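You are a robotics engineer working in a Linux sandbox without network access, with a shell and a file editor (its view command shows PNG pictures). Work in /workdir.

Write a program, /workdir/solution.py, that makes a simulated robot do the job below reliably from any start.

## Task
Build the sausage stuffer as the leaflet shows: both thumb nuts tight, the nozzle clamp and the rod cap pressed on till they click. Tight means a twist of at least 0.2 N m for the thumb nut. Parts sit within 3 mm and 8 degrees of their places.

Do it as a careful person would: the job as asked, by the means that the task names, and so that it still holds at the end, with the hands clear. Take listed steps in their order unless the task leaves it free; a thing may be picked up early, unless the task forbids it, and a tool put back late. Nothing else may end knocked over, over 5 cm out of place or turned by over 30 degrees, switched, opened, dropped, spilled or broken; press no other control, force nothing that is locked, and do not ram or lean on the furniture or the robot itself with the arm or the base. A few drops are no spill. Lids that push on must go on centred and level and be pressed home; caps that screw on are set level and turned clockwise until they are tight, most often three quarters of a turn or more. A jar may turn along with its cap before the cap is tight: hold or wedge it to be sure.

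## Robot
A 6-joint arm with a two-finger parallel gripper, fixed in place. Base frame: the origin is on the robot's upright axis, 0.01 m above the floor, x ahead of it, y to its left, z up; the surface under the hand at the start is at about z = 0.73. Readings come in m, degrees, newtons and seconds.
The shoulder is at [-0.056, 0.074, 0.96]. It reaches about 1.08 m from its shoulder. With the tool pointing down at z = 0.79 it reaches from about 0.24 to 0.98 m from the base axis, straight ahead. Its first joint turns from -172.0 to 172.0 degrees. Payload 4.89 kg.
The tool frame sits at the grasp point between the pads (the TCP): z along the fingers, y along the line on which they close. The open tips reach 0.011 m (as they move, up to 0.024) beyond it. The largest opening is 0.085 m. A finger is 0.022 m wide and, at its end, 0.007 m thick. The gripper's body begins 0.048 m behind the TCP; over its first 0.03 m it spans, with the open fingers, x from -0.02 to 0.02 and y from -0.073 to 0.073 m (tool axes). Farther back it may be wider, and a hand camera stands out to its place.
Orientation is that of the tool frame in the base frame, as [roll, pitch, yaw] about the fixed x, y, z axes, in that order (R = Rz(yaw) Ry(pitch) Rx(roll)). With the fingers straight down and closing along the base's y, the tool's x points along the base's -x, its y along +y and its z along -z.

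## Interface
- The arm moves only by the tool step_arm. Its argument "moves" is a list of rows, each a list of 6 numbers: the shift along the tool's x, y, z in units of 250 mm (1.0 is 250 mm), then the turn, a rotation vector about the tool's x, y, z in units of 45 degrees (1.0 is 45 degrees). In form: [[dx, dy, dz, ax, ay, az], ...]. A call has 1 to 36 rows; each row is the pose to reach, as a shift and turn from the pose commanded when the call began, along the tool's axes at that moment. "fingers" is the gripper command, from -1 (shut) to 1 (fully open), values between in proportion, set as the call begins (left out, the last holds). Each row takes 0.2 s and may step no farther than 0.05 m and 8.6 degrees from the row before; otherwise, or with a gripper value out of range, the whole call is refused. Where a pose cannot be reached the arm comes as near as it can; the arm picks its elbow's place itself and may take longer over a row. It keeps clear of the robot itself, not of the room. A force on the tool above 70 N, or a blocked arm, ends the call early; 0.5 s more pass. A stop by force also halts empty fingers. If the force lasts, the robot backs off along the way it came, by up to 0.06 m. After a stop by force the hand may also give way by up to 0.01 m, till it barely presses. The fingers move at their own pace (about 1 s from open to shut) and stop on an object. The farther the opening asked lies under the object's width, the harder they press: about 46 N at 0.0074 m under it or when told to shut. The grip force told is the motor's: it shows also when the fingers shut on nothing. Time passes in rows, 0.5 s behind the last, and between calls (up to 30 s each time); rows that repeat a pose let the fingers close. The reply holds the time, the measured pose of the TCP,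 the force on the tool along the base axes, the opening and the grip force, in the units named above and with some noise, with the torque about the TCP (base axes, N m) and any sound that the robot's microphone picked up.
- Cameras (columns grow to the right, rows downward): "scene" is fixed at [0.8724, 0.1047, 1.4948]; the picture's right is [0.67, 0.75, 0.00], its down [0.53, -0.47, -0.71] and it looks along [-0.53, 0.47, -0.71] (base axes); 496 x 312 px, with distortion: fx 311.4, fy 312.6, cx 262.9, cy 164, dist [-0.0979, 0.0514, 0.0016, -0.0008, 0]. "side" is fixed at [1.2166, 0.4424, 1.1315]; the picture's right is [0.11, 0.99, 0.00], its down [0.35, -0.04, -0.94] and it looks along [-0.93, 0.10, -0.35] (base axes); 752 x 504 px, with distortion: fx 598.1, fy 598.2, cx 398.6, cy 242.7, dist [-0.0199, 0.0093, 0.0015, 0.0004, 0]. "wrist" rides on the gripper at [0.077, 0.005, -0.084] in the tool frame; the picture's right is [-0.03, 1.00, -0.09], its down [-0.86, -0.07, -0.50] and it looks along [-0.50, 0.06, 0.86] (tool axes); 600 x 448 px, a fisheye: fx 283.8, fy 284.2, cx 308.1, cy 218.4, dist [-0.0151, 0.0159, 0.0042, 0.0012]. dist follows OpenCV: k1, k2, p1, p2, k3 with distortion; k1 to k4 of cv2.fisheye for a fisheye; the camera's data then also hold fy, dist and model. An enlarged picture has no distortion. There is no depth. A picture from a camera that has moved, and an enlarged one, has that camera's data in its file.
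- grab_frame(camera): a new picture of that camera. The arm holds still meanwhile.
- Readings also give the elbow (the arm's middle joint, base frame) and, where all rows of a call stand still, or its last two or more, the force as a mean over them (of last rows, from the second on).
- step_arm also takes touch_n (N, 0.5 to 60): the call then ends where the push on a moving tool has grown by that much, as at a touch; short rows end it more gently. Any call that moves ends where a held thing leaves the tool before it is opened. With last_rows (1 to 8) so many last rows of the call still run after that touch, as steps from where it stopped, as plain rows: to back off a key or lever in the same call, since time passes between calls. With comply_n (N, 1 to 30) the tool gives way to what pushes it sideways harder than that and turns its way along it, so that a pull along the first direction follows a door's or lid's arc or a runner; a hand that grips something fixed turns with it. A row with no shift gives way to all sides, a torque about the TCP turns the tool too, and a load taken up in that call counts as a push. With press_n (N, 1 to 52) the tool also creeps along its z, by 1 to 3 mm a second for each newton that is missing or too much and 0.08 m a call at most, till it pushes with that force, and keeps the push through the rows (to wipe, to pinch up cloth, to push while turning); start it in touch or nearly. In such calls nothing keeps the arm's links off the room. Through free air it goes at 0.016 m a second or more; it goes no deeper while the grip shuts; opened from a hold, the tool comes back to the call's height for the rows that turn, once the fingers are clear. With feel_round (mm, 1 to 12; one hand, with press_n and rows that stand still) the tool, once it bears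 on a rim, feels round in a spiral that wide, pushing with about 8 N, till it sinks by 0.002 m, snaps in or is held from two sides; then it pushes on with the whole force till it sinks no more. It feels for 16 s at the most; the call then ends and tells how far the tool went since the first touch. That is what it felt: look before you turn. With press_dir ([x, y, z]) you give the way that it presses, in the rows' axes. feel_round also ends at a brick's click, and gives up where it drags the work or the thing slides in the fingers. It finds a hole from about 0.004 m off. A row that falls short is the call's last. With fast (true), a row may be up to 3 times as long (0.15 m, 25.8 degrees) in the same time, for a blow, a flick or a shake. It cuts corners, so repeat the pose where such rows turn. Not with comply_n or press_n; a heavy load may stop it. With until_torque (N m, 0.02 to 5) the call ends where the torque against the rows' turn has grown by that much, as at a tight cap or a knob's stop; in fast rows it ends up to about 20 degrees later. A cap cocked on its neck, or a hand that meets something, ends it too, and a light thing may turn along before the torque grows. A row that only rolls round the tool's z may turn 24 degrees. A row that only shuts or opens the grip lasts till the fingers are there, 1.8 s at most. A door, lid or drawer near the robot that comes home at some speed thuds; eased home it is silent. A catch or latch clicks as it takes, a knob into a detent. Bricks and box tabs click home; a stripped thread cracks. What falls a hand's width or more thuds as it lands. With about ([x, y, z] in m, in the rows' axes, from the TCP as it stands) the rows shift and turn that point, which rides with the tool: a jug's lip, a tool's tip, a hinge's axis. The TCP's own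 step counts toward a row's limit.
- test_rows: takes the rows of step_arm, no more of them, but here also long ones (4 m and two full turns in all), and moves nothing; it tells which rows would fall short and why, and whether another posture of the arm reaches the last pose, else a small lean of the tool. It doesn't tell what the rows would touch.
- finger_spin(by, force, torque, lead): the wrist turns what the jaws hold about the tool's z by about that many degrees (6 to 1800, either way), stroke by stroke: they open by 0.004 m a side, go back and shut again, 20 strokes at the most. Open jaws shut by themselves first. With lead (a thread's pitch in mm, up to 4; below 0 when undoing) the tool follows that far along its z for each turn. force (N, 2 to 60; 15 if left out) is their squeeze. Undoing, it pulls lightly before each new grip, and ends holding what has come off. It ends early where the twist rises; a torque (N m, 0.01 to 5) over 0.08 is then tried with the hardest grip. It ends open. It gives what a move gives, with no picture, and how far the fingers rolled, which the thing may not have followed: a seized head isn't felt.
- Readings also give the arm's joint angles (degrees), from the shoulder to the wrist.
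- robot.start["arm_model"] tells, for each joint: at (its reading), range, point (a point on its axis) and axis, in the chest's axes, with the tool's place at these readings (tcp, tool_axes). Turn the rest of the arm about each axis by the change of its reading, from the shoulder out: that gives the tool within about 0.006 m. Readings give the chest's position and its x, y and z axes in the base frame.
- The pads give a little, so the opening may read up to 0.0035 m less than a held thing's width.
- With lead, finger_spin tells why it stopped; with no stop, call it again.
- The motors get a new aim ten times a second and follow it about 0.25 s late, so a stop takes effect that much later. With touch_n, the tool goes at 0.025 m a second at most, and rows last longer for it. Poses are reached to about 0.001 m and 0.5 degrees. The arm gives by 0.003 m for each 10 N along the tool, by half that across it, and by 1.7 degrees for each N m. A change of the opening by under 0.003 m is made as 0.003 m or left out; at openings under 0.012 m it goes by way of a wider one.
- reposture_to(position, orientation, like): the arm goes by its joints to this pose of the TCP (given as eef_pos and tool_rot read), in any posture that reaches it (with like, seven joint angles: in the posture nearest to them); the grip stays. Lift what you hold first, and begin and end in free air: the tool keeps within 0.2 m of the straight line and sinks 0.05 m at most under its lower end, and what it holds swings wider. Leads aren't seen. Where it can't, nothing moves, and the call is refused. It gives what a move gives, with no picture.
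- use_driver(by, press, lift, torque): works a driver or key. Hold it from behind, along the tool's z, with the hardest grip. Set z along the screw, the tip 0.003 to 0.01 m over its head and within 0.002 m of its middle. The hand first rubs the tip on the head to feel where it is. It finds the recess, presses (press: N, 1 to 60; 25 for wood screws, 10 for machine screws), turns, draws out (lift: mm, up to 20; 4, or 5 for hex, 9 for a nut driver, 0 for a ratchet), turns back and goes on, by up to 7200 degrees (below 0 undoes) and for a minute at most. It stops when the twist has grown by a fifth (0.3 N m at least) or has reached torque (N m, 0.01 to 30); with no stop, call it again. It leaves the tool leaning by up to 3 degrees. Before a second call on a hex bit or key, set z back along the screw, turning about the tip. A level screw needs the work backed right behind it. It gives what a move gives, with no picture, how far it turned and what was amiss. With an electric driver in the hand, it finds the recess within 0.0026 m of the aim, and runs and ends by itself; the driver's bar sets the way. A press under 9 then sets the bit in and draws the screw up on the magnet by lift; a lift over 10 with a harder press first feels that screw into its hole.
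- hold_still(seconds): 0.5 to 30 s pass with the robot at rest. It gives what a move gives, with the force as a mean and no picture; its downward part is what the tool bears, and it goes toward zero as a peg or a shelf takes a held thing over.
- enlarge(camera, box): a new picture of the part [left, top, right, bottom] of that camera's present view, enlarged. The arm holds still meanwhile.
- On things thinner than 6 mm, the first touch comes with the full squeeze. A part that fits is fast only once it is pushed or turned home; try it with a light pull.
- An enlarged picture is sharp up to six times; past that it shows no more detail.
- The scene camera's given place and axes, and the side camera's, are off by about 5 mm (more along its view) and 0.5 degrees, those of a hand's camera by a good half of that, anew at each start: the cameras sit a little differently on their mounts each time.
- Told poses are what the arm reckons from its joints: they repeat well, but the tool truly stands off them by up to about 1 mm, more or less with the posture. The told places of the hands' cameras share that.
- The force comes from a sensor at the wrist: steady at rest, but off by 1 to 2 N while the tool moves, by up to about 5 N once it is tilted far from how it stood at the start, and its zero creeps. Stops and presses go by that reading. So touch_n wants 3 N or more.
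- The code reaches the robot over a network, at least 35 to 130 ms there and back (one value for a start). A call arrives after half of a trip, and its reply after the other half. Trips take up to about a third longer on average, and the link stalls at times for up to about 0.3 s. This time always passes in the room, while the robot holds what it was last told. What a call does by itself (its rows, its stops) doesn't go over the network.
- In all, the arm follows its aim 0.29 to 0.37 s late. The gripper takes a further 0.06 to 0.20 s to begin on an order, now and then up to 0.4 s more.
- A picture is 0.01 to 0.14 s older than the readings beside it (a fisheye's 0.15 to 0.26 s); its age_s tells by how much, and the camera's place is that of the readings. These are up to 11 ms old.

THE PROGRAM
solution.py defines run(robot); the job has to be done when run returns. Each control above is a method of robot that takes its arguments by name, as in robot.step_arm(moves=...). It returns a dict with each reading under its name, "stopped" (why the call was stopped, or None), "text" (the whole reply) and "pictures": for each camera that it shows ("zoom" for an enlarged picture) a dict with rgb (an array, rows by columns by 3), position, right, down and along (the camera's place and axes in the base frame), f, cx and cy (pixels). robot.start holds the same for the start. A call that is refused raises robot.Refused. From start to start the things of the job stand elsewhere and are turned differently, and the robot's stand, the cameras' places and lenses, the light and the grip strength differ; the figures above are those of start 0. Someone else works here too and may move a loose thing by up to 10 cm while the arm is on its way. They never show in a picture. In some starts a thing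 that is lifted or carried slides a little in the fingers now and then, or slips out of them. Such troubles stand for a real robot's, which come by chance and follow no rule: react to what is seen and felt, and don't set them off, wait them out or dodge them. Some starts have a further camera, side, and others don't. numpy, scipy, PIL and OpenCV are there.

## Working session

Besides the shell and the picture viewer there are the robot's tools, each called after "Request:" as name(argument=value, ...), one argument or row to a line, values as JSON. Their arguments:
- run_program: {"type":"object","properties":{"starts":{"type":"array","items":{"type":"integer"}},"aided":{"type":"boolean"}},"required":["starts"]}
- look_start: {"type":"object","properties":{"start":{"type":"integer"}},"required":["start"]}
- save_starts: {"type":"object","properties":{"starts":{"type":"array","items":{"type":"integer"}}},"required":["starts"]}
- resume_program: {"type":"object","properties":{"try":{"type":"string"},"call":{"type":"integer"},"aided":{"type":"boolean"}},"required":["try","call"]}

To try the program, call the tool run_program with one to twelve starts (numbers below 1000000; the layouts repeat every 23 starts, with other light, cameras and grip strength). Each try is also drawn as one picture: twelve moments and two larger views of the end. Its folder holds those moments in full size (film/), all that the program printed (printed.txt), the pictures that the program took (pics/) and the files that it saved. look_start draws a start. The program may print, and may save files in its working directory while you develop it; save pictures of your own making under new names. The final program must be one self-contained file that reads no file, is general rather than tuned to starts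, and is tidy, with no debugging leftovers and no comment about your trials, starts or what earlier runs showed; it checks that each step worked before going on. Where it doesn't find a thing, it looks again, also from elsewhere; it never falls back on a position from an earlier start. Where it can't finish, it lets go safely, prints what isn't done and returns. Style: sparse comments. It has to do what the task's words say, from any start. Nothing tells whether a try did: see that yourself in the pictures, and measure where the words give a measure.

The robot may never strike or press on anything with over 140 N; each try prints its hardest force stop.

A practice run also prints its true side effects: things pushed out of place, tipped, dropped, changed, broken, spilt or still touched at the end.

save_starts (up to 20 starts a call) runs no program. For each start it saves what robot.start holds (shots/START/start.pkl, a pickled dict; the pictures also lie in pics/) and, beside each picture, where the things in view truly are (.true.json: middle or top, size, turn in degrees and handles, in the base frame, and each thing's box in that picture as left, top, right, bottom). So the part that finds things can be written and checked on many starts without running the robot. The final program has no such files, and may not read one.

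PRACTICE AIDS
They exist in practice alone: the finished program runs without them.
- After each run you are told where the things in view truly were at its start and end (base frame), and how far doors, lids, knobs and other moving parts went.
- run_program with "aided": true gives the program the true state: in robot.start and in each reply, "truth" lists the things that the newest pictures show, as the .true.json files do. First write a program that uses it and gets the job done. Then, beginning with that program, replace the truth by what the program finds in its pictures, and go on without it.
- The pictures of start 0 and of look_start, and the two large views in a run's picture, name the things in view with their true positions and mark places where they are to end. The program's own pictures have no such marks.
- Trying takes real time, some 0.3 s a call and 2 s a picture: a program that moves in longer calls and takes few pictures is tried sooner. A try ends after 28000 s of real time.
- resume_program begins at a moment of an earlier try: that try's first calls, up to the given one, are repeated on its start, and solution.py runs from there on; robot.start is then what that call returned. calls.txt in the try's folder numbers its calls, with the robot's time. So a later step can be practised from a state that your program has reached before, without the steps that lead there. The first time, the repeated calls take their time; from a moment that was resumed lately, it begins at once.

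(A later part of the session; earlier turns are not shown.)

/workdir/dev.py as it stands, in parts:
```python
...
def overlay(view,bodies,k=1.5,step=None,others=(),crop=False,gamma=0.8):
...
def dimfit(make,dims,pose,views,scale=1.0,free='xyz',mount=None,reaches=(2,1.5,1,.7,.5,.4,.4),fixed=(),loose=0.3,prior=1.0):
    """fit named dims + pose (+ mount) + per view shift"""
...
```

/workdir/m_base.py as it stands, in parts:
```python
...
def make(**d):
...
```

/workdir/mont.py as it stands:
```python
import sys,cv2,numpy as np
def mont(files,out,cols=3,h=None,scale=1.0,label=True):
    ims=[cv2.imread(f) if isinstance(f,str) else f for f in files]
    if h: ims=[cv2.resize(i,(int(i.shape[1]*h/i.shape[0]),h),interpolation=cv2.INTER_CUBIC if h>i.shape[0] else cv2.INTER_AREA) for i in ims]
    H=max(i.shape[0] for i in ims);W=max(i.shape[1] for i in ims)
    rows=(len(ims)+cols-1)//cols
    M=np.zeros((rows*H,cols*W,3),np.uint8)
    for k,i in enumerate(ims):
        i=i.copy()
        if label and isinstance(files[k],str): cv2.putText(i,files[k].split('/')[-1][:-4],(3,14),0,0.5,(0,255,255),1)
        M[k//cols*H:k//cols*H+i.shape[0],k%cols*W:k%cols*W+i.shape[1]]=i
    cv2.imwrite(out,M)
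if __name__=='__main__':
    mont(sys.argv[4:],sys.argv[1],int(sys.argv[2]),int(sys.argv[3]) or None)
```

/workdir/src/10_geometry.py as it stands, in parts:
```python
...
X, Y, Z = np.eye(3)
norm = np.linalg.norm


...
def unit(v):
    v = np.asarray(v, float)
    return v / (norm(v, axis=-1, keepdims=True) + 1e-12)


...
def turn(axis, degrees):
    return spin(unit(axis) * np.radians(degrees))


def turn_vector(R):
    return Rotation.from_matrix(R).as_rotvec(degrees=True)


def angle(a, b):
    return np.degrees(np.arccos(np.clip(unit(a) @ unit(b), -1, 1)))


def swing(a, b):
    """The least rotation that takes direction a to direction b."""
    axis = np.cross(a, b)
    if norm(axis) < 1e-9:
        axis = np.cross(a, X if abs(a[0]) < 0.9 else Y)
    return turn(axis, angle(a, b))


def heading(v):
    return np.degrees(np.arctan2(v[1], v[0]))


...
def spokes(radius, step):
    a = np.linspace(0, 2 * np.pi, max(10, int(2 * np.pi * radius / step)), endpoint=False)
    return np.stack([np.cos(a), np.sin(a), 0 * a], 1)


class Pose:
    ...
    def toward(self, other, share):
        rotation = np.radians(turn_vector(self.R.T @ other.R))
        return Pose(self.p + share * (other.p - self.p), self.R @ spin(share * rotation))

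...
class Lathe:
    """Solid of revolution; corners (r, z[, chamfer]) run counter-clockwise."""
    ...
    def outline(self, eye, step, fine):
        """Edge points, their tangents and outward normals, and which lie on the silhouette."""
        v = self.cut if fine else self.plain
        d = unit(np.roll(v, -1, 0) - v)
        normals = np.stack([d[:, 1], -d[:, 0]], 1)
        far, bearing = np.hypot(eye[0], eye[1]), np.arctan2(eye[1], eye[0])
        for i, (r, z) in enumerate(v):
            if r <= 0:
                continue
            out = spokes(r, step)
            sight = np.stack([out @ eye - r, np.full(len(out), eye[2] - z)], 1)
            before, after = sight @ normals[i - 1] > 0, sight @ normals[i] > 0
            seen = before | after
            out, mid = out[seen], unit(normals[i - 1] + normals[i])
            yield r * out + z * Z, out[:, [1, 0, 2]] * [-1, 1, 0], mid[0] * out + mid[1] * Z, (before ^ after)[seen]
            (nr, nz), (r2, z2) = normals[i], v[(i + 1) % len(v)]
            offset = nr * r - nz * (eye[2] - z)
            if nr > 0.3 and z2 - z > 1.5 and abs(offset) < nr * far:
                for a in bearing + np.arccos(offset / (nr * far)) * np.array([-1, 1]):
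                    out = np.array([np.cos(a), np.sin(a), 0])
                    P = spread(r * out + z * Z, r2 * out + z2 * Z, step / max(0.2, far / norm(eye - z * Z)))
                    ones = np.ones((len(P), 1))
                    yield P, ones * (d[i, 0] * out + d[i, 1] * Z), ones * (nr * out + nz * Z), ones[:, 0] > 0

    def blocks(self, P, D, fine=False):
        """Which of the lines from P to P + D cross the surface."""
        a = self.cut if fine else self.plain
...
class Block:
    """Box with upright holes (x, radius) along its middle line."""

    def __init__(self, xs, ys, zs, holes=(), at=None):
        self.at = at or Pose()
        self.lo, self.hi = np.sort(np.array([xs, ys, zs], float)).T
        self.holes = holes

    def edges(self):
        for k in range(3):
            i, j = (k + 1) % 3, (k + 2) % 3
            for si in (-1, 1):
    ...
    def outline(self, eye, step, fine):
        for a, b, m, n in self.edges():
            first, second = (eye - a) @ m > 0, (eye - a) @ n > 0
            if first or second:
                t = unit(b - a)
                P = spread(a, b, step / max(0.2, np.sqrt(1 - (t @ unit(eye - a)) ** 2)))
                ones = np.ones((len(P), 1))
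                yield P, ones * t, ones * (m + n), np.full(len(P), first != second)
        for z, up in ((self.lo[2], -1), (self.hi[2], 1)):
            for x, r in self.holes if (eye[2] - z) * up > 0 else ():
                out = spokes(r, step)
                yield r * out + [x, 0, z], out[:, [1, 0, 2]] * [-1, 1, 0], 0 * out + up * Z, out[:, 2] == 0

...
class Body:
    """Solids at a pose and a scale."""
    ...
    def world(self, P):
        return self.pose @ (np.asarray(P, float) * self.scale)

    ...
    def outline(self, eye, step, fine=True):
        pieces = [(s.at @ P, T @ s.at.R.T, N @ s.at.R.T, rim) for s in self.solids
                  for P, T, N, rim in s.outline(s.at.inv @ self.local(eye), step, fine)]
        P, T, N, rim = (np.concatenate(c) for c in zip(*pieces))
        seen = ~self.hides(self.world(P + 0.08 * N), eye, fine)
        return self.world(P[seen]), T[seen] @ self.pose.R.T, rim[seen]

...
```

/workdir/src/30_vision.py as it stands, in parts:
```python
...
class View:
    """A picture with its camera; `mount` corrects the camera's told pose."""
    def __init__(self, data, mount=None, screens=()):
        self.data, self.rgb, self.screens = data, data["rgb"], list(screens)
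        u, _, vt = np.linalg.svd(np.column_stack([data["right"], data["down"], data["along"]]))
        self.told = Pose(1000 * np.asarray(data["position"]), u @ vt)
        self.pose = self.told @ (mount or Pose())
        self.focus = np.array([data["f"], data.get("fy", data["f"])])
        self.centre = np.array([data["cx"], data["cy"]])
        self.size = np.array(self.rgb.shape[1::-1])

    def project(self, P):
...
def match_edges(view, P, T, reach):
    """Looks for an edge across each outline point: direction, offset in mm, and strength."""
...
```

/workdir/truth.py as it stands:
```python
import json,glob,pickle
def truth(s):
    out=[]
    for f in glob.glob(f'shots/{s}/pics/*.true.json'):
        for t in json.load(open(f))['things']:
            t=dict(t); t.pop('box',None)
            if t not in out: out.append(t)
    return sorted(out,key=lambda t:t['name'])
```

```bash
cd /workdir
python3 - <<'EOF'
s=open('src/30_vision.py').read()
s=s.replace('np.array([data["cx"], data["cy"]])','np.array([data["cx"], data["cy"]]) - 0.5')
open('src/30_vision.py','w').write(s)
s=open('src/10_geometry.py').read()
s=s.replace('''    """Box with upright holes (x, radius) along its middle line."""

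    def __init__(self, xs, ys, zs, holes=(), at=None):''','''    """Box with rounded edges and upright holes (x, radius) along its middle line."""

    def __init__(self, xs, ys, zs, rounding=0.0, holes=(), at=None):''')
s=s.replace("        self.holes = holes\n","        self.rounding, self.holes = rounding, holes\n")
s=s.replace('''                ones = np.ones((len(P), 1))
                yield P, ones * t, ones * (m + n), np.full(len(P), first != second)
''','''                ones = np.ones((len(P), 1))
                out = unit(np.cross(t, eye - a) if first != second else m + n)
                inset = self.rounding * (m + n - out * np.sign(out @ (m + n)))
                yield P - inset, ones * t, ones * (inset + LIFT * (m + n)), np.full(len(P), first != second)
''')
s=s.replace("0 * out + up * Z, out[:, 2] == 0","0 * out + LIFT * up * Z, out[:, 2] == 0")
s=s.replace("out, mid = out[seen], unit(normals[i - 1] + normals[i])","out, mid = out[seen], LIFT * unit(normals[i - 1] + normals[i])")
s=s.replace("yield P, ones * (d[i, 0] * out + d[i, 1] * Z), ones * (nr * out + nz * Z), ones[:, 0] > 0","yield P, ones * (d[i, 0] * out + d[i, 1] * Z), ones * LIFT * out, ones[:, 0] > 0")
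s=s.replace('"""Edge points, their tangents and outward normals, and which lie on the silhouette."""','"""Edge points, their tangents, small steps off the surface, and which lie on the silhouette."""')
s=s.replace("self.world(P + 0.08 * N)","self.world(P + N)")
s=s.replace("norm = np.linalg.norm\n","LIFT = 0.08\nnorm = np.linalg.norm\n")
open('src/10_geometry.py','w').write(s)
EOF
cat > m_parts.py <<'EOF'
from dev import *
D=pickle.load(open('views0.pkl','rb')); mount=Pose(*pickle.load(open('mount0.pkl','rb')))
def ring(ri,ro,h,ci,co): return [Lathe([(ri,0,ci),(ro,0,co),(ro,h,co),(ri,h,ci)])]
def noz(ri,ro,h,rf,hf,c): return [Lathe([(ri,0,c),(rf,0,c),(rf,hf,c),(ro,hf),(ro,h,c),(ri,h,c)])]
M=dict(
gasket=(ring,dict(ri=37.6,ro=43.5,h=5.7,ci=.8,co=.6),[197,692,746]),
barrel=(ring,dict(ri=37.5,ro=40.4,h=90.2,ci=.8,co=.6),[85,701,739]),
disc=(lambda ri,ro,h,rh,hh,ci,co:[Lathe([(ri,0,ci),(ro,0,co),(ro,h,co),(rh,h),(rh,hh,co),(ri,hh,ci)])],dict(ri=6.5,ro=34.5,h=3.8,rh=12.2,hh=17.1,ci=1.4,co=.6),[48,563,739]),
white=(noz,dict(ri=7.6,ro=10.4,h=76,rf=15.2,hf=4.8,c=.5),[92,508,739]),
blue=(noz,dict(ri=10.4,ro=13.3,h=76,rf=15.2,hf=4.8,c=.5),[64,445,739]),
yellow=(noz,dict(ri=4.8,ro=7.6,h=76,rf=15.2,hf=4.8,c=.5),[160,426,730]),
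palm=(ring,dict(ri=4.6,ro=26.6,h=17.1,ci=1.2,co=.6),[206,530,739]),
buffer=(ring,dict(ri=6.6,ro=13.3,h=13.3,ci=1.2,co=.6),[267,458,739]),
washer=(ring,dict(ri=4.4,ro=10.4,h=2.85,ci=.8,co=.5),[514,508,746]),
sleeve=(ring,dict(ri=4.6,ro=9,h=71,ci=1.2,co=.6),[630,523,739]),
seal=(ring,dict(ri=27.5,ro=36.4,h=7.6,ci=1,co=.6),[640,730,746]),
bush=(lambda ri,ro,h,rs,hs,ci,co:[Lathe([(ri,0,ci),(rs,0,co),(rs,hs),(ro,hs,co),(ro,h,co),(ri,h,ci)])],dict(ri=6.5,ro=15.2,h=20,rs=10,hs=10.4,ci=1.2,co=.6),[691,529,739]),
cap=(lambda ro,h,rt,ht,r2,h2:[Lathe([(4,0),(ro,0),(ro,h),(rt,ht),(r2,h2),(0,h2)])],dict(ro=9.5,h=12,rt=8.5,ht=15.5,r2=4,h2=17),[684,572,739]),
nut=(lambda ri,ro,h,rs,hs,ci,co:[Lathe([(ri,0,ci),(rs,0),(rs,hs),(ro,hs,co),(ro,h,co),(ri,h,ci)])],dict(ri=4,ro=14,h=17,rs=8,hs=4,ci=1,co=.6),[746,478,730]),
piston=(lambda ro,h,r2,h2,r3,h3,r4,h4,c:[Lathe([(0,0),(ro,0,c),(ro,h,c),(r2,h),(r2,h2,c),(r3,h2),(r3,h3,c),(r4,h3),(r4,h4,c),(0,h4)])],dict(ro=35.6,h=7.6,r2=26.6,h2=15.2,r3=5.7,h3=127,r4=3.8,h4=155,c=.9),[521,718,739]),
yoke=(lambda l,w,h,x,r,rc:[Block((-l,l),(-w,w),(0,h),0.3,((-x,r),(0,rc),(x,r)))],dict(l=83.5,w=17.1,h=11.4,x=68.9,r=4.7,rc=10.5),[579,632,746.3],178),
clamp=(lambda l,w,h,x,r:[Block((-l,l),(-w,w),(0,h),0.3,((-x,r),(x,r)))],dict(l=25.6,w=8.5,h=13,x=18.1,r=3.6),[443,526,739],-4),
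)
def find_start(make,dims,pose,V):
    best=None
    for dx in np.arange(-9,10,1.5):
      for dy in np.arange(-9,10,1.5):
        s=0
        for v in V:
            P,T,r=Body(make(**dims),pose+[dx,dy,0]).outline(v.pose.p,2); g,o,w=match_edges(v,P[r],T[r],1.5); s+=(w*np.exp(-o*o/2)).mean()
        if best is None or s>best[0]: best=(s,pose+[dx,dy,0])
    return best[1]
ims=[]
for n in sys.argv[1:] or M:
    make,dims,p,*yaw=M[n]; V=[View(d['cam'],mount) for d in D if d['tag']==n and d['cam'] is not None]
    if n=='gasket': V=V[:2]
    pose=Pose(p,turn(Z,yaw[0] if yaw else 0))
    if n in('cap','nut','clamp'): pose=find_start(make,dims,pose,V)
    fr='xyzc' if yaw else 'xyz'
    _,pose,_,_,_=dimfit(make,dims,pose,V,fixed=tuple(dims),free=fr,reaches=(3,2,1.5,1),loose=.5)
    dims,pose,_,sh,rms=dimfit(make,dims,pose,V,free=fr,reaches=(2,2,1.5,1.5,1,1,.7,.5,.5),loose=.5,prior=.7)
    print(n,dims,pose.p,round(rms,2),abs(sh).max().round(2))
    ims+=[overlay(V[i],[Body(make(**dims),pose+sh[i])],crop=480,k=1) for i in(len(V)-1,)]
mont(ims[:3]+ims[4:],'v/a.png',4)
EOF
time python3 m_parts.py
```

```text
gasket {'ri': 37.73, 'ro': 44.15, 'h': 5.28, 'ci': 1.17, 'co': 0.06} [197.26 691.81 746.96] 0.09 0.24
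barrel {'ri': 37.76, 'ro': 40.76, 'h': 90.74, 'ci': 1.23, 'co': 0.36} [ 84.97 700.87 739.72] 0.1 0.39
disc {'ri': 6.46, 'ro': 34.55, 'h': 1.36, 'rh': 12.14, 'hh': 14.87, 'ci': 1.48, 'co': 0.01} [ 48.41 563.27 742.21] 0.1 0.39
white {'ri': 7.66, 'ro': 10.52, 'h': 75.45, 'rf': 15.32, 'hf': 4.78, 'c': 0.0} [ 92.43 507.87 739.78] 0.08 0.58
blue {'ri': 10.4, 'ro': 13.3, 'h': 76.0, 'rf': 15.15, 'hf': 4.8, 'c': 0.5} [ 65.04 443.74 741.39] 0.09 0.04
yellow {'ri': 4.93, 'ro': 7.56, 'h': 76.24, 'rf': 15.37, 'hf': 4.77, 'c': 0.06} [159.87 425.61 730.53] 0.1 0.61
palm {'ri': 4.31, 'ro': 26.35, 'h': 18.03, 'ci': 1.18, 'co': 0.05} [206.24 529.29 739.99] 0.1 0.39
buffer {'ri': 6.51, 'ro': 13.46, 'h': 13.38, 'ci': 1.11, 'co': 0.32} [267.02 458.06 738.83] 0.09 0.56
washer {'ri': 4.36, 'ro': 10.06, 'h': 3.01, 'ci': 0.8, 'co': -0.02} [513.45 508.01 747.16] 0.06 0.42
sleeve {'ri': 4.45, 'ro': 9.09, 'h': 71.37, 'ci': 1.08, 'co': 0.13} [629.89 522.45 739.91] 0.07 0.18
seal {'ri': 27.44, 'ro': 36.66, 'h': 5.63, 'ci': 0.07, 'co': 0.03} [640.19 729.74 749.13] 0.15 0.27
bush {'ri': 6.47, 'ro': 15.32, 'h': 20.13, 'rs': 9.61, 'hs': 10.47, 'ci': 1.17, 'co': 0.48} [690.6  528.73 739.81] 0.05 0.26
cap {'ro': 9.6, 'h': 11.01, 'rt': 8.63, 'ht': 14.1, 'r2': 4.36, 'h2': 17.35} [679.4  573.85 739.45] 0.06 0.35
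nut {'ri': 4.17, 'ro': 14.15, 'h': 16.19, 'rs': 8.0, 'hs': 4.87, 'ci': 0.77, 'co': 0.16} [742.52 475.4  731.5 ] 0.1 0.47
piston {'ro': 35.93, 'h': 6.11, 'r2': 25.67, 'h2': 13.7, 'r3': 5.69, 'h3': 127.2, 'r4': 3.79, 'h4': 154.8, 'c': 0.01} [520.82 717.32 741.68] 0.11 0.45
yoke {'l': 84.16, 'w': 17.09, 'h': 11.59, 'x': 68.94, 'r': 4.63, 'rc': 10.21} [578.81 632.08 747.49] 0.1 0.73
clamp {'l': 25.85, 'w': 8.57, 'h': 12.43, 'x': 18.29, 'r': 3.67} [452.77 524.81 739.73] 0.06 0.4
real	0m10.370s
user	0m16.401s
sys	0m0.242s
```

View /workdir/v/a.png

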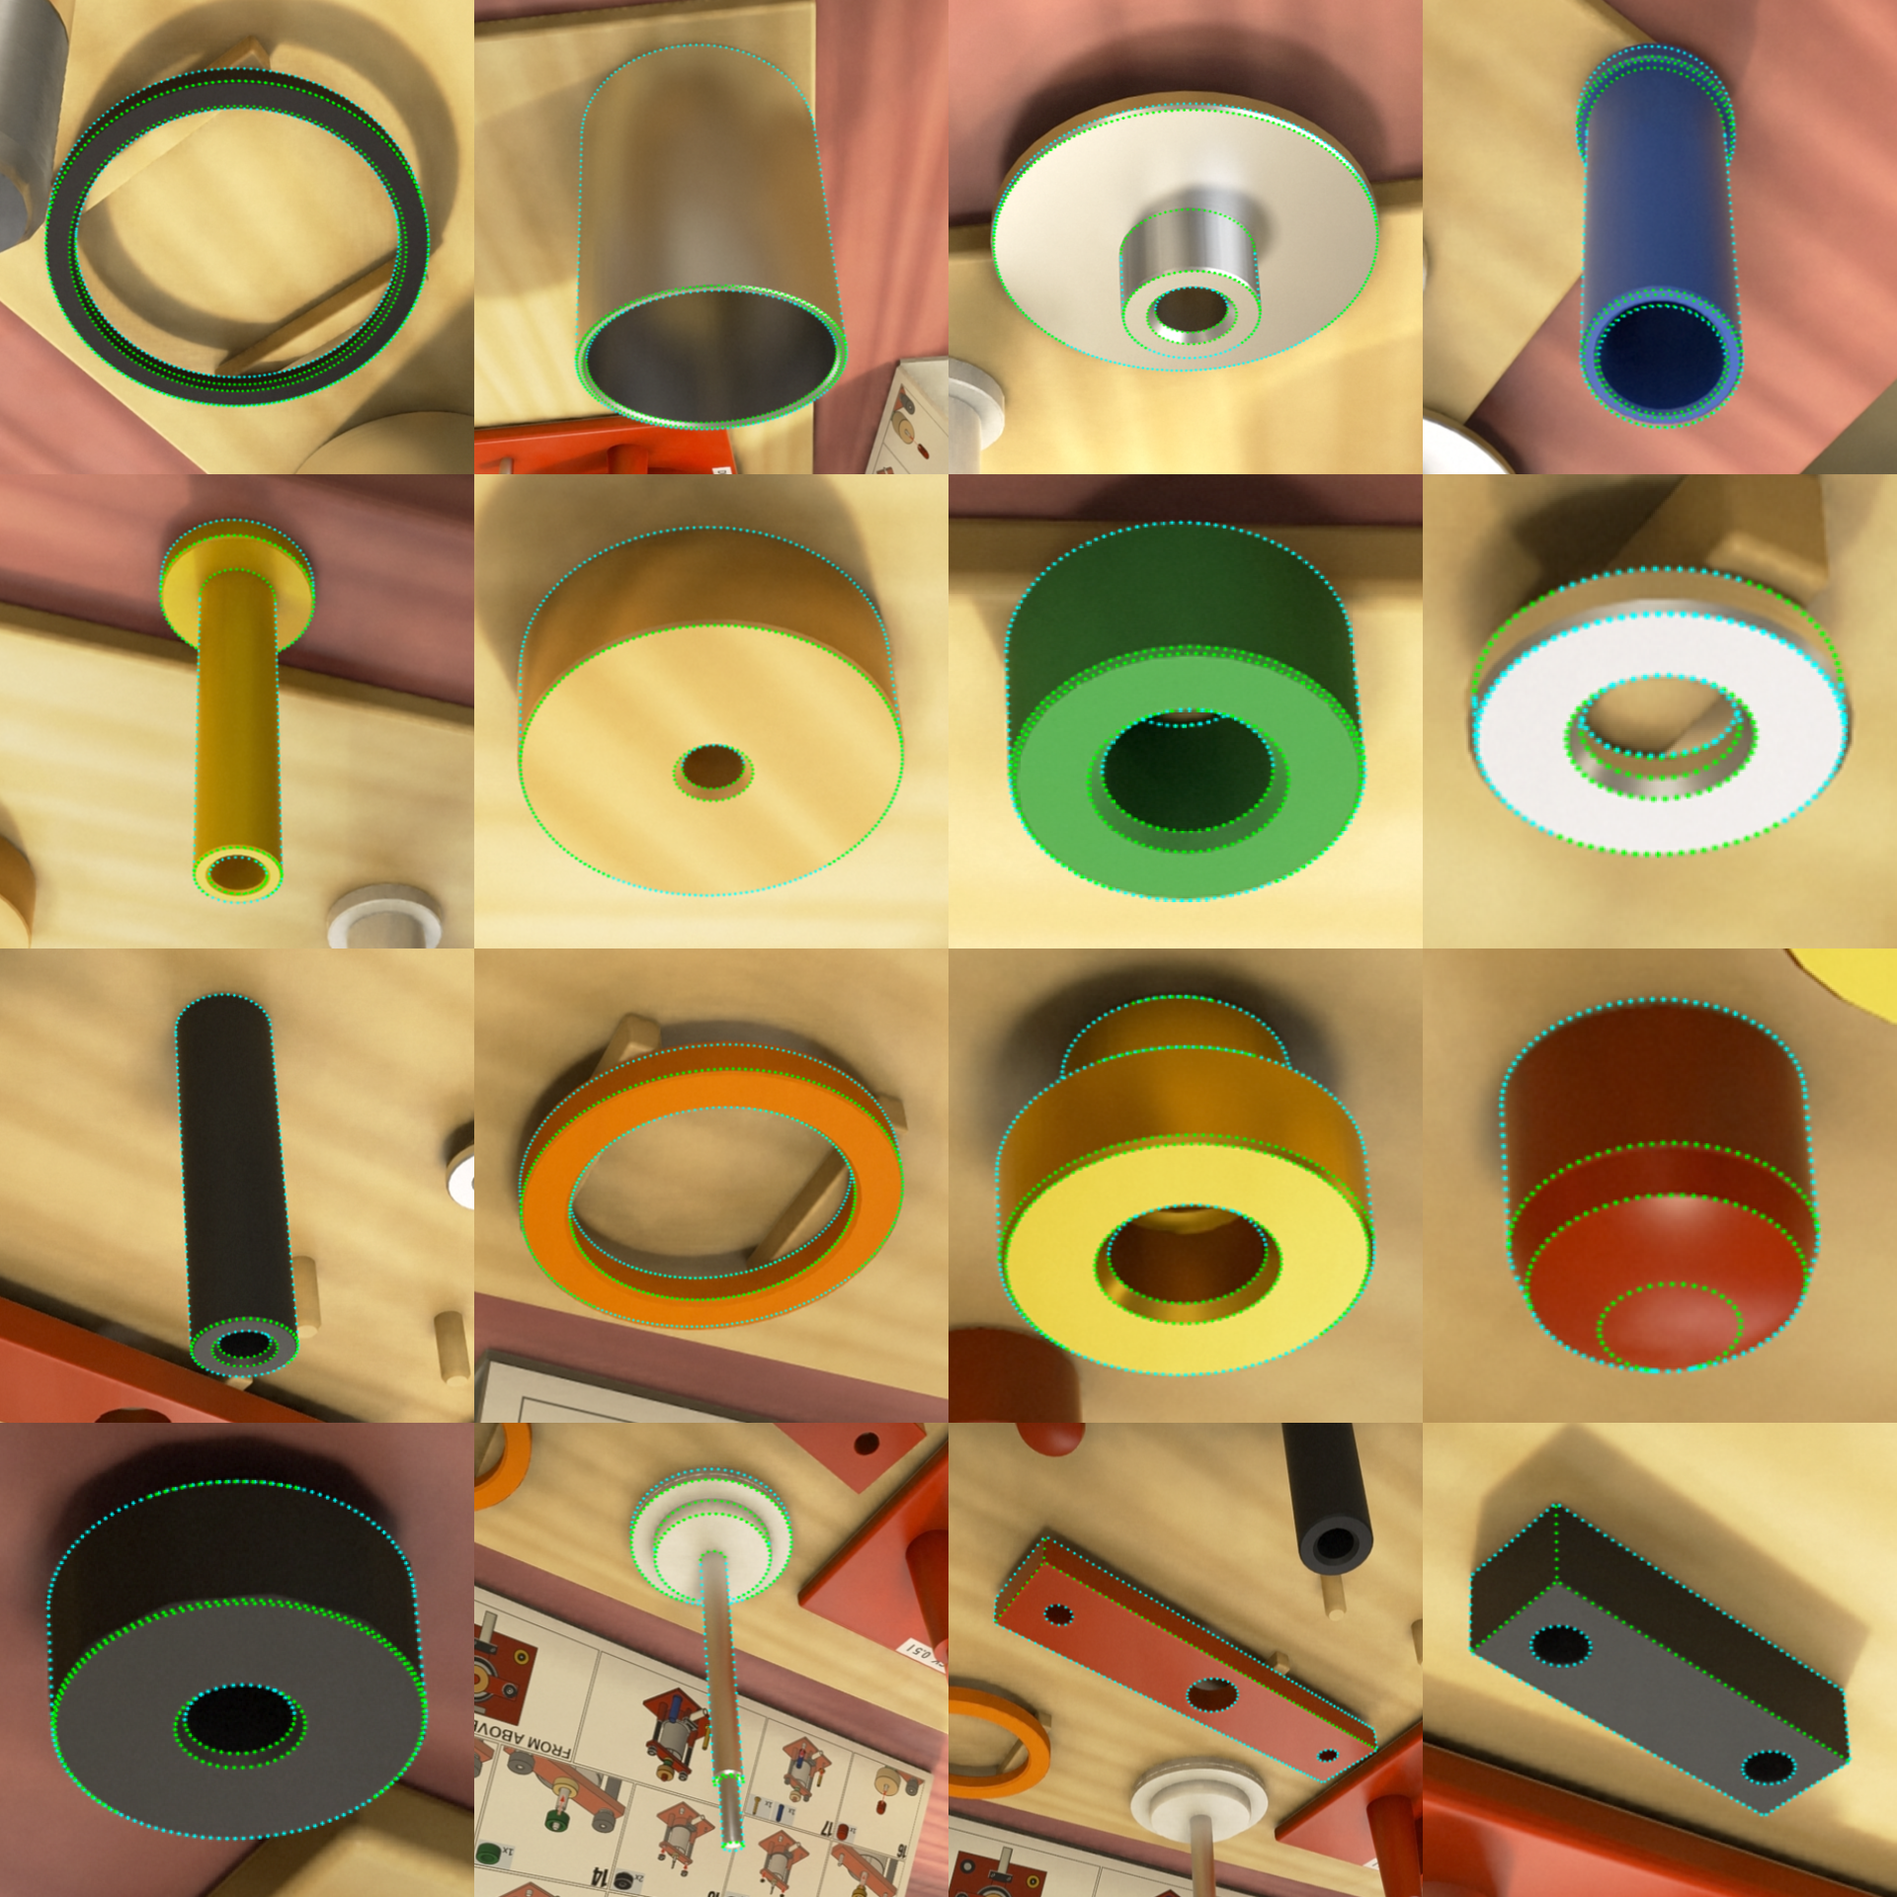

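```bash
cd /workdir; cat > src/20_kit.py <<'EOF'


# ---------------------------------------------------------------- the kit, at nominal size

def ring(bore, radius, height, lead=1.2):
    return [Lathe([(bore, 0, lead), (radius, 0, 0.4), (radius, height, 0.4), (bore, height, lead)])]


def post(radius, z0, z1, chamfer, x=0, y=0):
    return Lathe([(0, z0), (radius, z0), (radius, z1, chamfer), (0, z1)], x, y)


def nozzle(radius):
    return [Lathe([(radius - 3, 0, 1), (16, 0, 0.3), (16, 5, 0.3), (radius, 5), (radius, 80, 0.3),
                   (radius - 3, 80, 0.3)])]


def flanged(bore, lower, step, upper, height):
    shoulder = [(lower, step), (upper, step, 0.4)] if upper > lower else [(lower, step, 0.4), (upper, step)]
    return [Lathe([(bore, 0, 1.2), (lower, 0, 0.4), *shoulder, (upper, height, 0.4), (bore, height, 1.2)])]


SHAPES = {
    "white nozzle": nozzle(11),
    "blue nozzle": nozzle(14),
    "yellow nozzle": nozzle(8),
    "clamp": [Block((-27, 27), (-9, 9), (0, 13), 0.3, ((-19, 3.8), (19, 3.8)))],
    "gasket": ring(39.4, 46, 6),
    "piston": [Lathe([(0, 0), (37.5, 0, 0.4), (37.5, 8, 0.4), (27, 8), (27, 16, 0.4), (6, 16), (6, 135, 0.6),
                      (4, 135), (4, 163, 0.8), (0, 163)])],
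    "seal": ring(28.2, 38.4, 8),
    "disc": flanged(6.75, 36, 4, 13, 18),
    "barrel": ring(39.4, 42.6, 95),
    "sleeve": ring(4.65, 9.5, 74.5),
    "yoke": [Block((-88, 88), (-18, 18), (0, 12), 0.3, ((-72, 4.8), (0, 10.7), (72, 4.8)))],
    "bush": flanged(6.75, 10, 11, 16, 21),
    "washer": ring(4.55, 11, 3, 0.8),
    "nut": flanged(4.3, 9, 5, 14.8, 17),
    "buffer": ring(6.8, 14, 14),
    "palm grip": ring(4.5, 28, 18),
    "cap": [Lathe([(4.3, 0), (10, 0), (10, 11.5), (9, 14.7), (4.5, 18), (0, 18), (0, 11), (4.3, 11)])],
}
BASE = [Block((-105, 105), (-105, 65), (0, 12), 2), post(47, 12, 46, 0.3), post(38.4, 46, 61, 1.2),
        post(10, 61, 65, 1), Block((-16, 16), (-57.7, -42), (12, 44), 1), Block((-8, 8), (-103, -97), (12, 17), 0.5),
        post(9.7, 12, 30, 0.8, 78, -75), post(4.1, 12, 30, 0.8, -78, -75)]
for side in (-1, 1):
    BASE += [Lathe([(0, 12), (13, 12), (9.4, 72), (0, 72)], 72 * side), post(4, 72, 179, 1, 72 * side),
             Block((12 * side, 26 * side), (-73.7, -65), (12, 46), 1), post(3, 46, 55, 0.8, 19 * side, -69.4)]
EOF
cat > src/40_arm.py <<'EOF'


# ---------------------------------------------------------------- the arm

class Trouble(Exception):
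    """A step went wrong; it may be tried again."""


OPEN = 85.0


def tip_depth(opening):
    """How far the fingertips reach beyond the TCP."""
    return np.sqrt(57.5 ** 2 - (opening / 2 - 5.7) ** 2) - 33


def finger_blocks(opening):
    h, tip = opening / 2, tip_depth(opening)
    sizes = [(11, h, h + 7.5, -37.5, 0), (8, h, h + 14, -45, -5), (19.5, h, h + 18, -56, -39),
             (14.5, h, h + 34, -58, -42), (19.5, min(h, 24), min(h + 50, 76), -75, -56),
             (19.5, 20, 66 + h / 4, -110, -75)]
    return [Block((-x, x), (side * y0, side * y1), (tip + z0, tip + z1))
            for x, y0, y1, z0, z1 in sizes for side in (-1, 1)]


PALM = [Block((-19.5, 19.5), (-30, 30), (-95, -48)), Block((-38, 38), (-24, 24), (-150, -90)),
        Block((-24, 24), (-38, 38), (-150, -90)), Block((-58, -37), (-18, 18), (-113, -72)),
        Block((38, 75), (-8, 10), (-122, -95))]


def pointing(yaw, tilt=0.0):
    """Tool down, camera facing `yaw`, fingers leaning that way by `tilt`."""
    return turn(Z, yaw) @ turn(Y, -tilt) @ np.diag([-1.0, 1, -1])


class Posture:
    """Joint angles and links of the arm for one tool pose."""

    def __init__(self, arm, pose):
        z = pose.axis
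        wrist = pose.p - arm.hand_length * z
        v = wrist - arm.origin
        self.pan = heading(v) - np.degrees(np.arcsin(min(1, arm.side_step / norm(v[:2]))))
        ahead, left = turn(Z, self.pan).T[:2]
        back = unit(np.cross(left, z))
        knuckle = wrist + arm.wrist_length * back
        r, h = (knuckle - arm.origin) @ ahead, (knuckle - arm.origin)[2]
        a, b = arm.upper, arm.fore
        bend = np.arccos(np.clip((r * r + h * h - a * a - b * b) / (2 * a * b), -1, 1))
        lean = np.arctan2(r, h) - np.arctan2(b * np.sin(bend), a + b * np.cos(bend))
        zero = np.cross(z, back)
        self.roll = np.degrees(np.arctan2(np.cross(zero, pose.R[:, 1]) @ z, zero @ pose.R[:, 1]))
        self.lean, self.bend, self.flex = np.degrees(lean), np.degrees(bend), angle(z, left)
        self.pitch = self.lean + self.bend + np.degrees(np.arctan2(-back[2], -back @ ahead))
        self.margin = min(self.lean + 13, self.bend - 14, 152 - self.bend, self.flex - 20, 160 - self.flex,
                          171 - abs(self.roll), 225 - self.pitch)
        elbow = arm.origin + a * (np.sin(lean) * ahead + np.cos(lean) * Z)
        self.links = [(wrist + 100 * z, wrist - 15 * z), (wrist - 15 * back, knuckle + 15 * back),
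                      (knuckle, knuckle - 145 * left), (knuckle - 127 * left, elbow)]


class Arm:
    def __init__(self, robot):
        self.robot = robot
        self.read(robot.start)
        self.aim = self.pose
        self.opening = self.width
        self.sounds = ""
        model = robot.start["arm_model"]
        joints, axes = 1000 * np.array(model["point"]), np.array(model["axis"])
        self.origin = joints[0] + 1000 * np.array(robot.start["chest position"])
        self.upper = norm(np.cross(joints[3] - joints[1], axes[1]))
        self.fore = norm(np.cross(joints[4] - joints[3], axes[1]))
        self.side_step = (joints[5] - joints[0]) @ axes[1]
        self.wrist_length = (joints[5] - joints[6]) @ axes[5]
        self.hand_length = (1000 * np.array(model["tcp"]) - joints[5]) @ axes[6]
        self.lens = View(robot.start["pictures"]["wrist"])
        self.bracket = self.pose.inv @ self.lens.told
        self.mount = Pose()

    def read(self, reply):
        self.reply = reply
        self.pose = Pose(1000 * np.array(reply["eef_pos"]),
                         Rotation.from_euler("xyz", reply["tool_rot"], degrees=True).as_matrix())
        self.width = 1000 * reply["gripper_width"]
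        self.force = np.array(reply.get("mean force", reply["contact_force"]), float)

    @property
    def camera(self):
        return self.bracket @ self.mount

    def blocks(self, opening):
        return finger_blocks(opening) + PALM + [Block((-17, 17), (-17, 17), (-28, 3), at=self.bracket)]

    def rows(self, poses):
        steps = [self.aim.inv @ pose for pose in poses]
        return [[*map(float, s.p / 250), *map(float, turn_vector(s.R) / 45)] for s in steps]

    def step(self, poses, **options):
        """One call of the arm; tells whether it went all the way."""
        self.read(self.robot.step_arm(moves=self.rows(poses), **options))
        whole = not self.reply["stopped"] and "out of reach" not in self.reply["text"]
        self.aim = poses[-1] if whole and "press_n" not in options else self.pose
        return whole

    def line(self, goal, stride=45.0, start=None):
        start = start or self.aim
        distance, degrees = start.gap(goal)
        count = int(max(distance / stride, degrees / 8)) + 1
        return [start.toward(goal, (k + 1) / count) for k in range(count)]

    def follow(self, path, rest=0, **options):
        path = path + path[-1:] * rest
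        while path:
            count = 1
            while count < min(36, len(path)) and self.aim.gap(path[count])[1] < 100:
                count += 1
            if not self.step(path[:count], **options):
                return False
            path = path[count:]
        return True

    def go(self, path, rest=0):
        if not self.follow(path, rest):
            raise Trouble("the arm was stopped on its way")
        distance, degrees = self.aim.gap(self.pose)
        if distance > 8 or degrees > 3:
            self.aim = self.pose
            raise Trouble("the arm did not arrive")

    def grip(self, opening, rows=3):
        self.opening = float(np.clip(opening, 0, OPEN))
        self.step([self.aim] * rows, fingers=2 * self.opening / OPEN - 1)

    def sweep(self, a, b):
        """Poses from a to b on an arc about the first joint, with the last joint kept in range."""
        ends = []
        for pose in (a, b):
            v = pose.p - self.origin
            bearing = heading(v)
            lean = pose.axis @ turn(Z, bearing)
            ends.append(np.array([norm(v[:2]), bearing, v[2], Posture(self, pose).roll, *lean]))

        def between(share):
            radius, bearing, height, roll, *lean = ends[0] + share * (ends[1] - ends[0])
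            R = turn(Z, bearing)
            pose = Pose(self.origin + R @ [radius, 0, height], R @ swing(-Z, unit(lean)) @ pointing(0))
            return Pose(pose.p, pose.R @ turn(Z, roll - Posture(self, pose).roll))

        count = int(max(norm(b.p - a.p) / 45, abs(ends[1][3] - ends[0][3]) / 30)) + 1
        while True:
            path = [between((k + 1) / count) for k in range(count)]
            excess = np.max([np.divide(p.gap(q), (48, 7.4)) for p, q in zip([a] + path, path)])
            if excess <= 1:
                return path
            count = int(count * excess) + 1

    def in_reach(self, path):
        sparse = path[::-max(2, len(path) // 30 + 1)][::-1]
        try:
            return "fall short" not in self.robot.test_rows(moves=self.rows(sparse))["text"]
        except self.robot.Refused:
            return True

    def picture(self, centre, radius):
        """An enlarged picture of a ball of space from the hand's camera, or None if out of its view."""
        lens = self.lens
        lens.pose = self.pose @ self.camera
        sight = unit(centre - lens.pose.p)
        uv = lens.project(centre + radius * spokes(3, 1) @ swing(Z, sight).T)
        lo, hi = np.maximum(uv.min(0), 0).astype(int), np.minimum(uv.max(0), lens.size).astype(int)
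        if angle(sight, lens.pose.axis) > 50 or (hi - lo).min() < 12:
            return None
        data = self.robot.enlarge(camera="wrist", box=[*map(int, lo), *map(int, hi)])["pictures"]["zoom"]
        view = View(data, self.mount)
        view.tool = view.told @ self.bracket.inv
        view.screens = [Body(finger_blocks(self.width) + PALM[:1], view.tool)]
        return view
EOF
cat > t.py <<'EOF'
from dev import *
import os
from truth import truth
class R: pass
for s in sorted(map(int,os.listdir('shots')))[:12]:
    R.start=pickle.load(open(f'shots/{s}/start.pkl','rb')); a=Arm(R); q=Posture(a,a.pose)
    T=truth(s); r=[np.hypot(t['centre'][0]-.06,t['centre'][1]) for t in T]
    print(s,np.array([q.pan,q.lean,0,q.bend,q.pitch,q.flex,q.roll])-R.start['joint angles'],a.origin,np.array([a.upper,a.fore,a.side_step,a.wrist_length,a.hand_length]),a.bracket.p,np.array([min(r),max(r)]),T[np.argmax(r)]['name'])
for d in pickle.load(open('views0.pkl','rb'))[10:60:7]:
    q=Posture(a,Pose(d['p']*1000,d['R']));print(np.array([q.pan,q.lean,0,q.bend,q.pitch,q.flex,q.roll])-d['q'])
EOF
python3 t.py
```

```text
0 [ 0.01 -0.04  0.    0.02  0.04 -0.02  0.01] [ 60.2   0.1 960.1] [424.99 391.96 133.99  99.93 242.1 ] [ 77.96   5.6  -82.44] [0.44 0.93] piston seal
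1 [-0.01  0.07  0.   -0.07 -0.1   0.   -0.01] [ 59.9  -0.1 960.1] [424.94 392.   134.03 100.02 242.08] [ 77.5   2.  -80.4] [0.39 0.95] piston seal
2 [0.   0.06 0.   0.01 0.07 0.   0.  ] [ 59.8  -0.2 960. ] [425.03 392.01 133.95 100.03 242.05] [ 80.   -0.1 -83.2] [0.46 0.93] piston seal
3 [ 0.02  0.03  0.   -0.05 -0.03  0.    0.02] [ 59.9   0.  959.9] [424.99 392.03 133.97 100.02 242.09] [ 78.3   4.4 -82. ] [0.47 0.97] piston seal
4 [-0.07 -0.03  0.   -0.05 -0.08  0.    0.03] [ 59.9   0.1 959.9] [425.02 391.99 134.03 100.04 242.04] [ 80.81   4.26 -83.2 ] [0.48 1.  ] piston seal
5 [ 0.01 -0.02  0.    0.04  0.02  0.    0.01] [ 60.    0.1 960.1] [424.99 391.99 134.02  99.96 242.1 ] [ 84.4   -2.25 -79.8 ] [0.44 0.95] piston seal
6 [-0.03  0.06  0.   -0.01 -0.04  0.02 -0.03] [ 60.    0.  960.1] [425.04 392.02 134.    99.96 242.  ] [ 76.7   -1.24 -80.4 ] [0.37 1.  ] guide bush
7 [ 0.05  0.06  0.   -0.05 -0.07  0.05  0.15] [ 60.2  -0.2 960. ] [425.03 392.02 133.99  99.98 241.99] [ 80.91   5.61 -83.21] [0.46 1.03] piston seal
23 [-0.01 -0.02  0.   -0.    0.07  0.   -0.01] [ 60.1   0.  960.1] [425.03 392.07 133.94  99.98 241.98] [ 77.8  -2.3 -79.1] [0.44 0.93] piston seal
24 [-0.09  0.01  0.   -0.01 -0.09 -0.01  0.01] [ 60.1   0.  959.9] [424.98 392.02 134.01  99.98 242.01] [ 79.84  -0.3  -80.66] [0.39 0.95] piston seal
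25 [ 0.06  0.01  0.    0.03  0.04 -0.   -0.04] [ 60.1   0.  960.1] [425.04 392.01 134.    99.94 242.06] [ 76.84  -3.27 -80.66] [0.46 0.93] piston seal
26 [-0.01 -0.    0.    0.11  0.07 -0.05 -0.01] [ 60.1   0.2 960. ] [425.06 392.01 133.99  99.98 242.  ] [ 77.9    3.12 -81.41] [0.47 0.97] piston seal
[-0.02 -0.03  0.    0.01  0.09  0.03 -0.03]
[ 0.03 -0.06  0.    0.13  0.11  0.03  0.02]
[ 0.05 -0.01  0.    0.06  0.07  0.01  0.08]
[-0.06 -0.04  0.   -0.01 -0.05 -0.04  0.  ]
[-0.03 -0.09  0.    0.06  0.03 -0.01  0.09]
[-0.02  0.    0.    0.05 -0.02 -0.01  0.01]
[ 0.   -0.12  0.    0.17  0.06 -0.04  0.02]
[ 0.02 -0.    0.    0.02  0.02  0.02  0.01]
```

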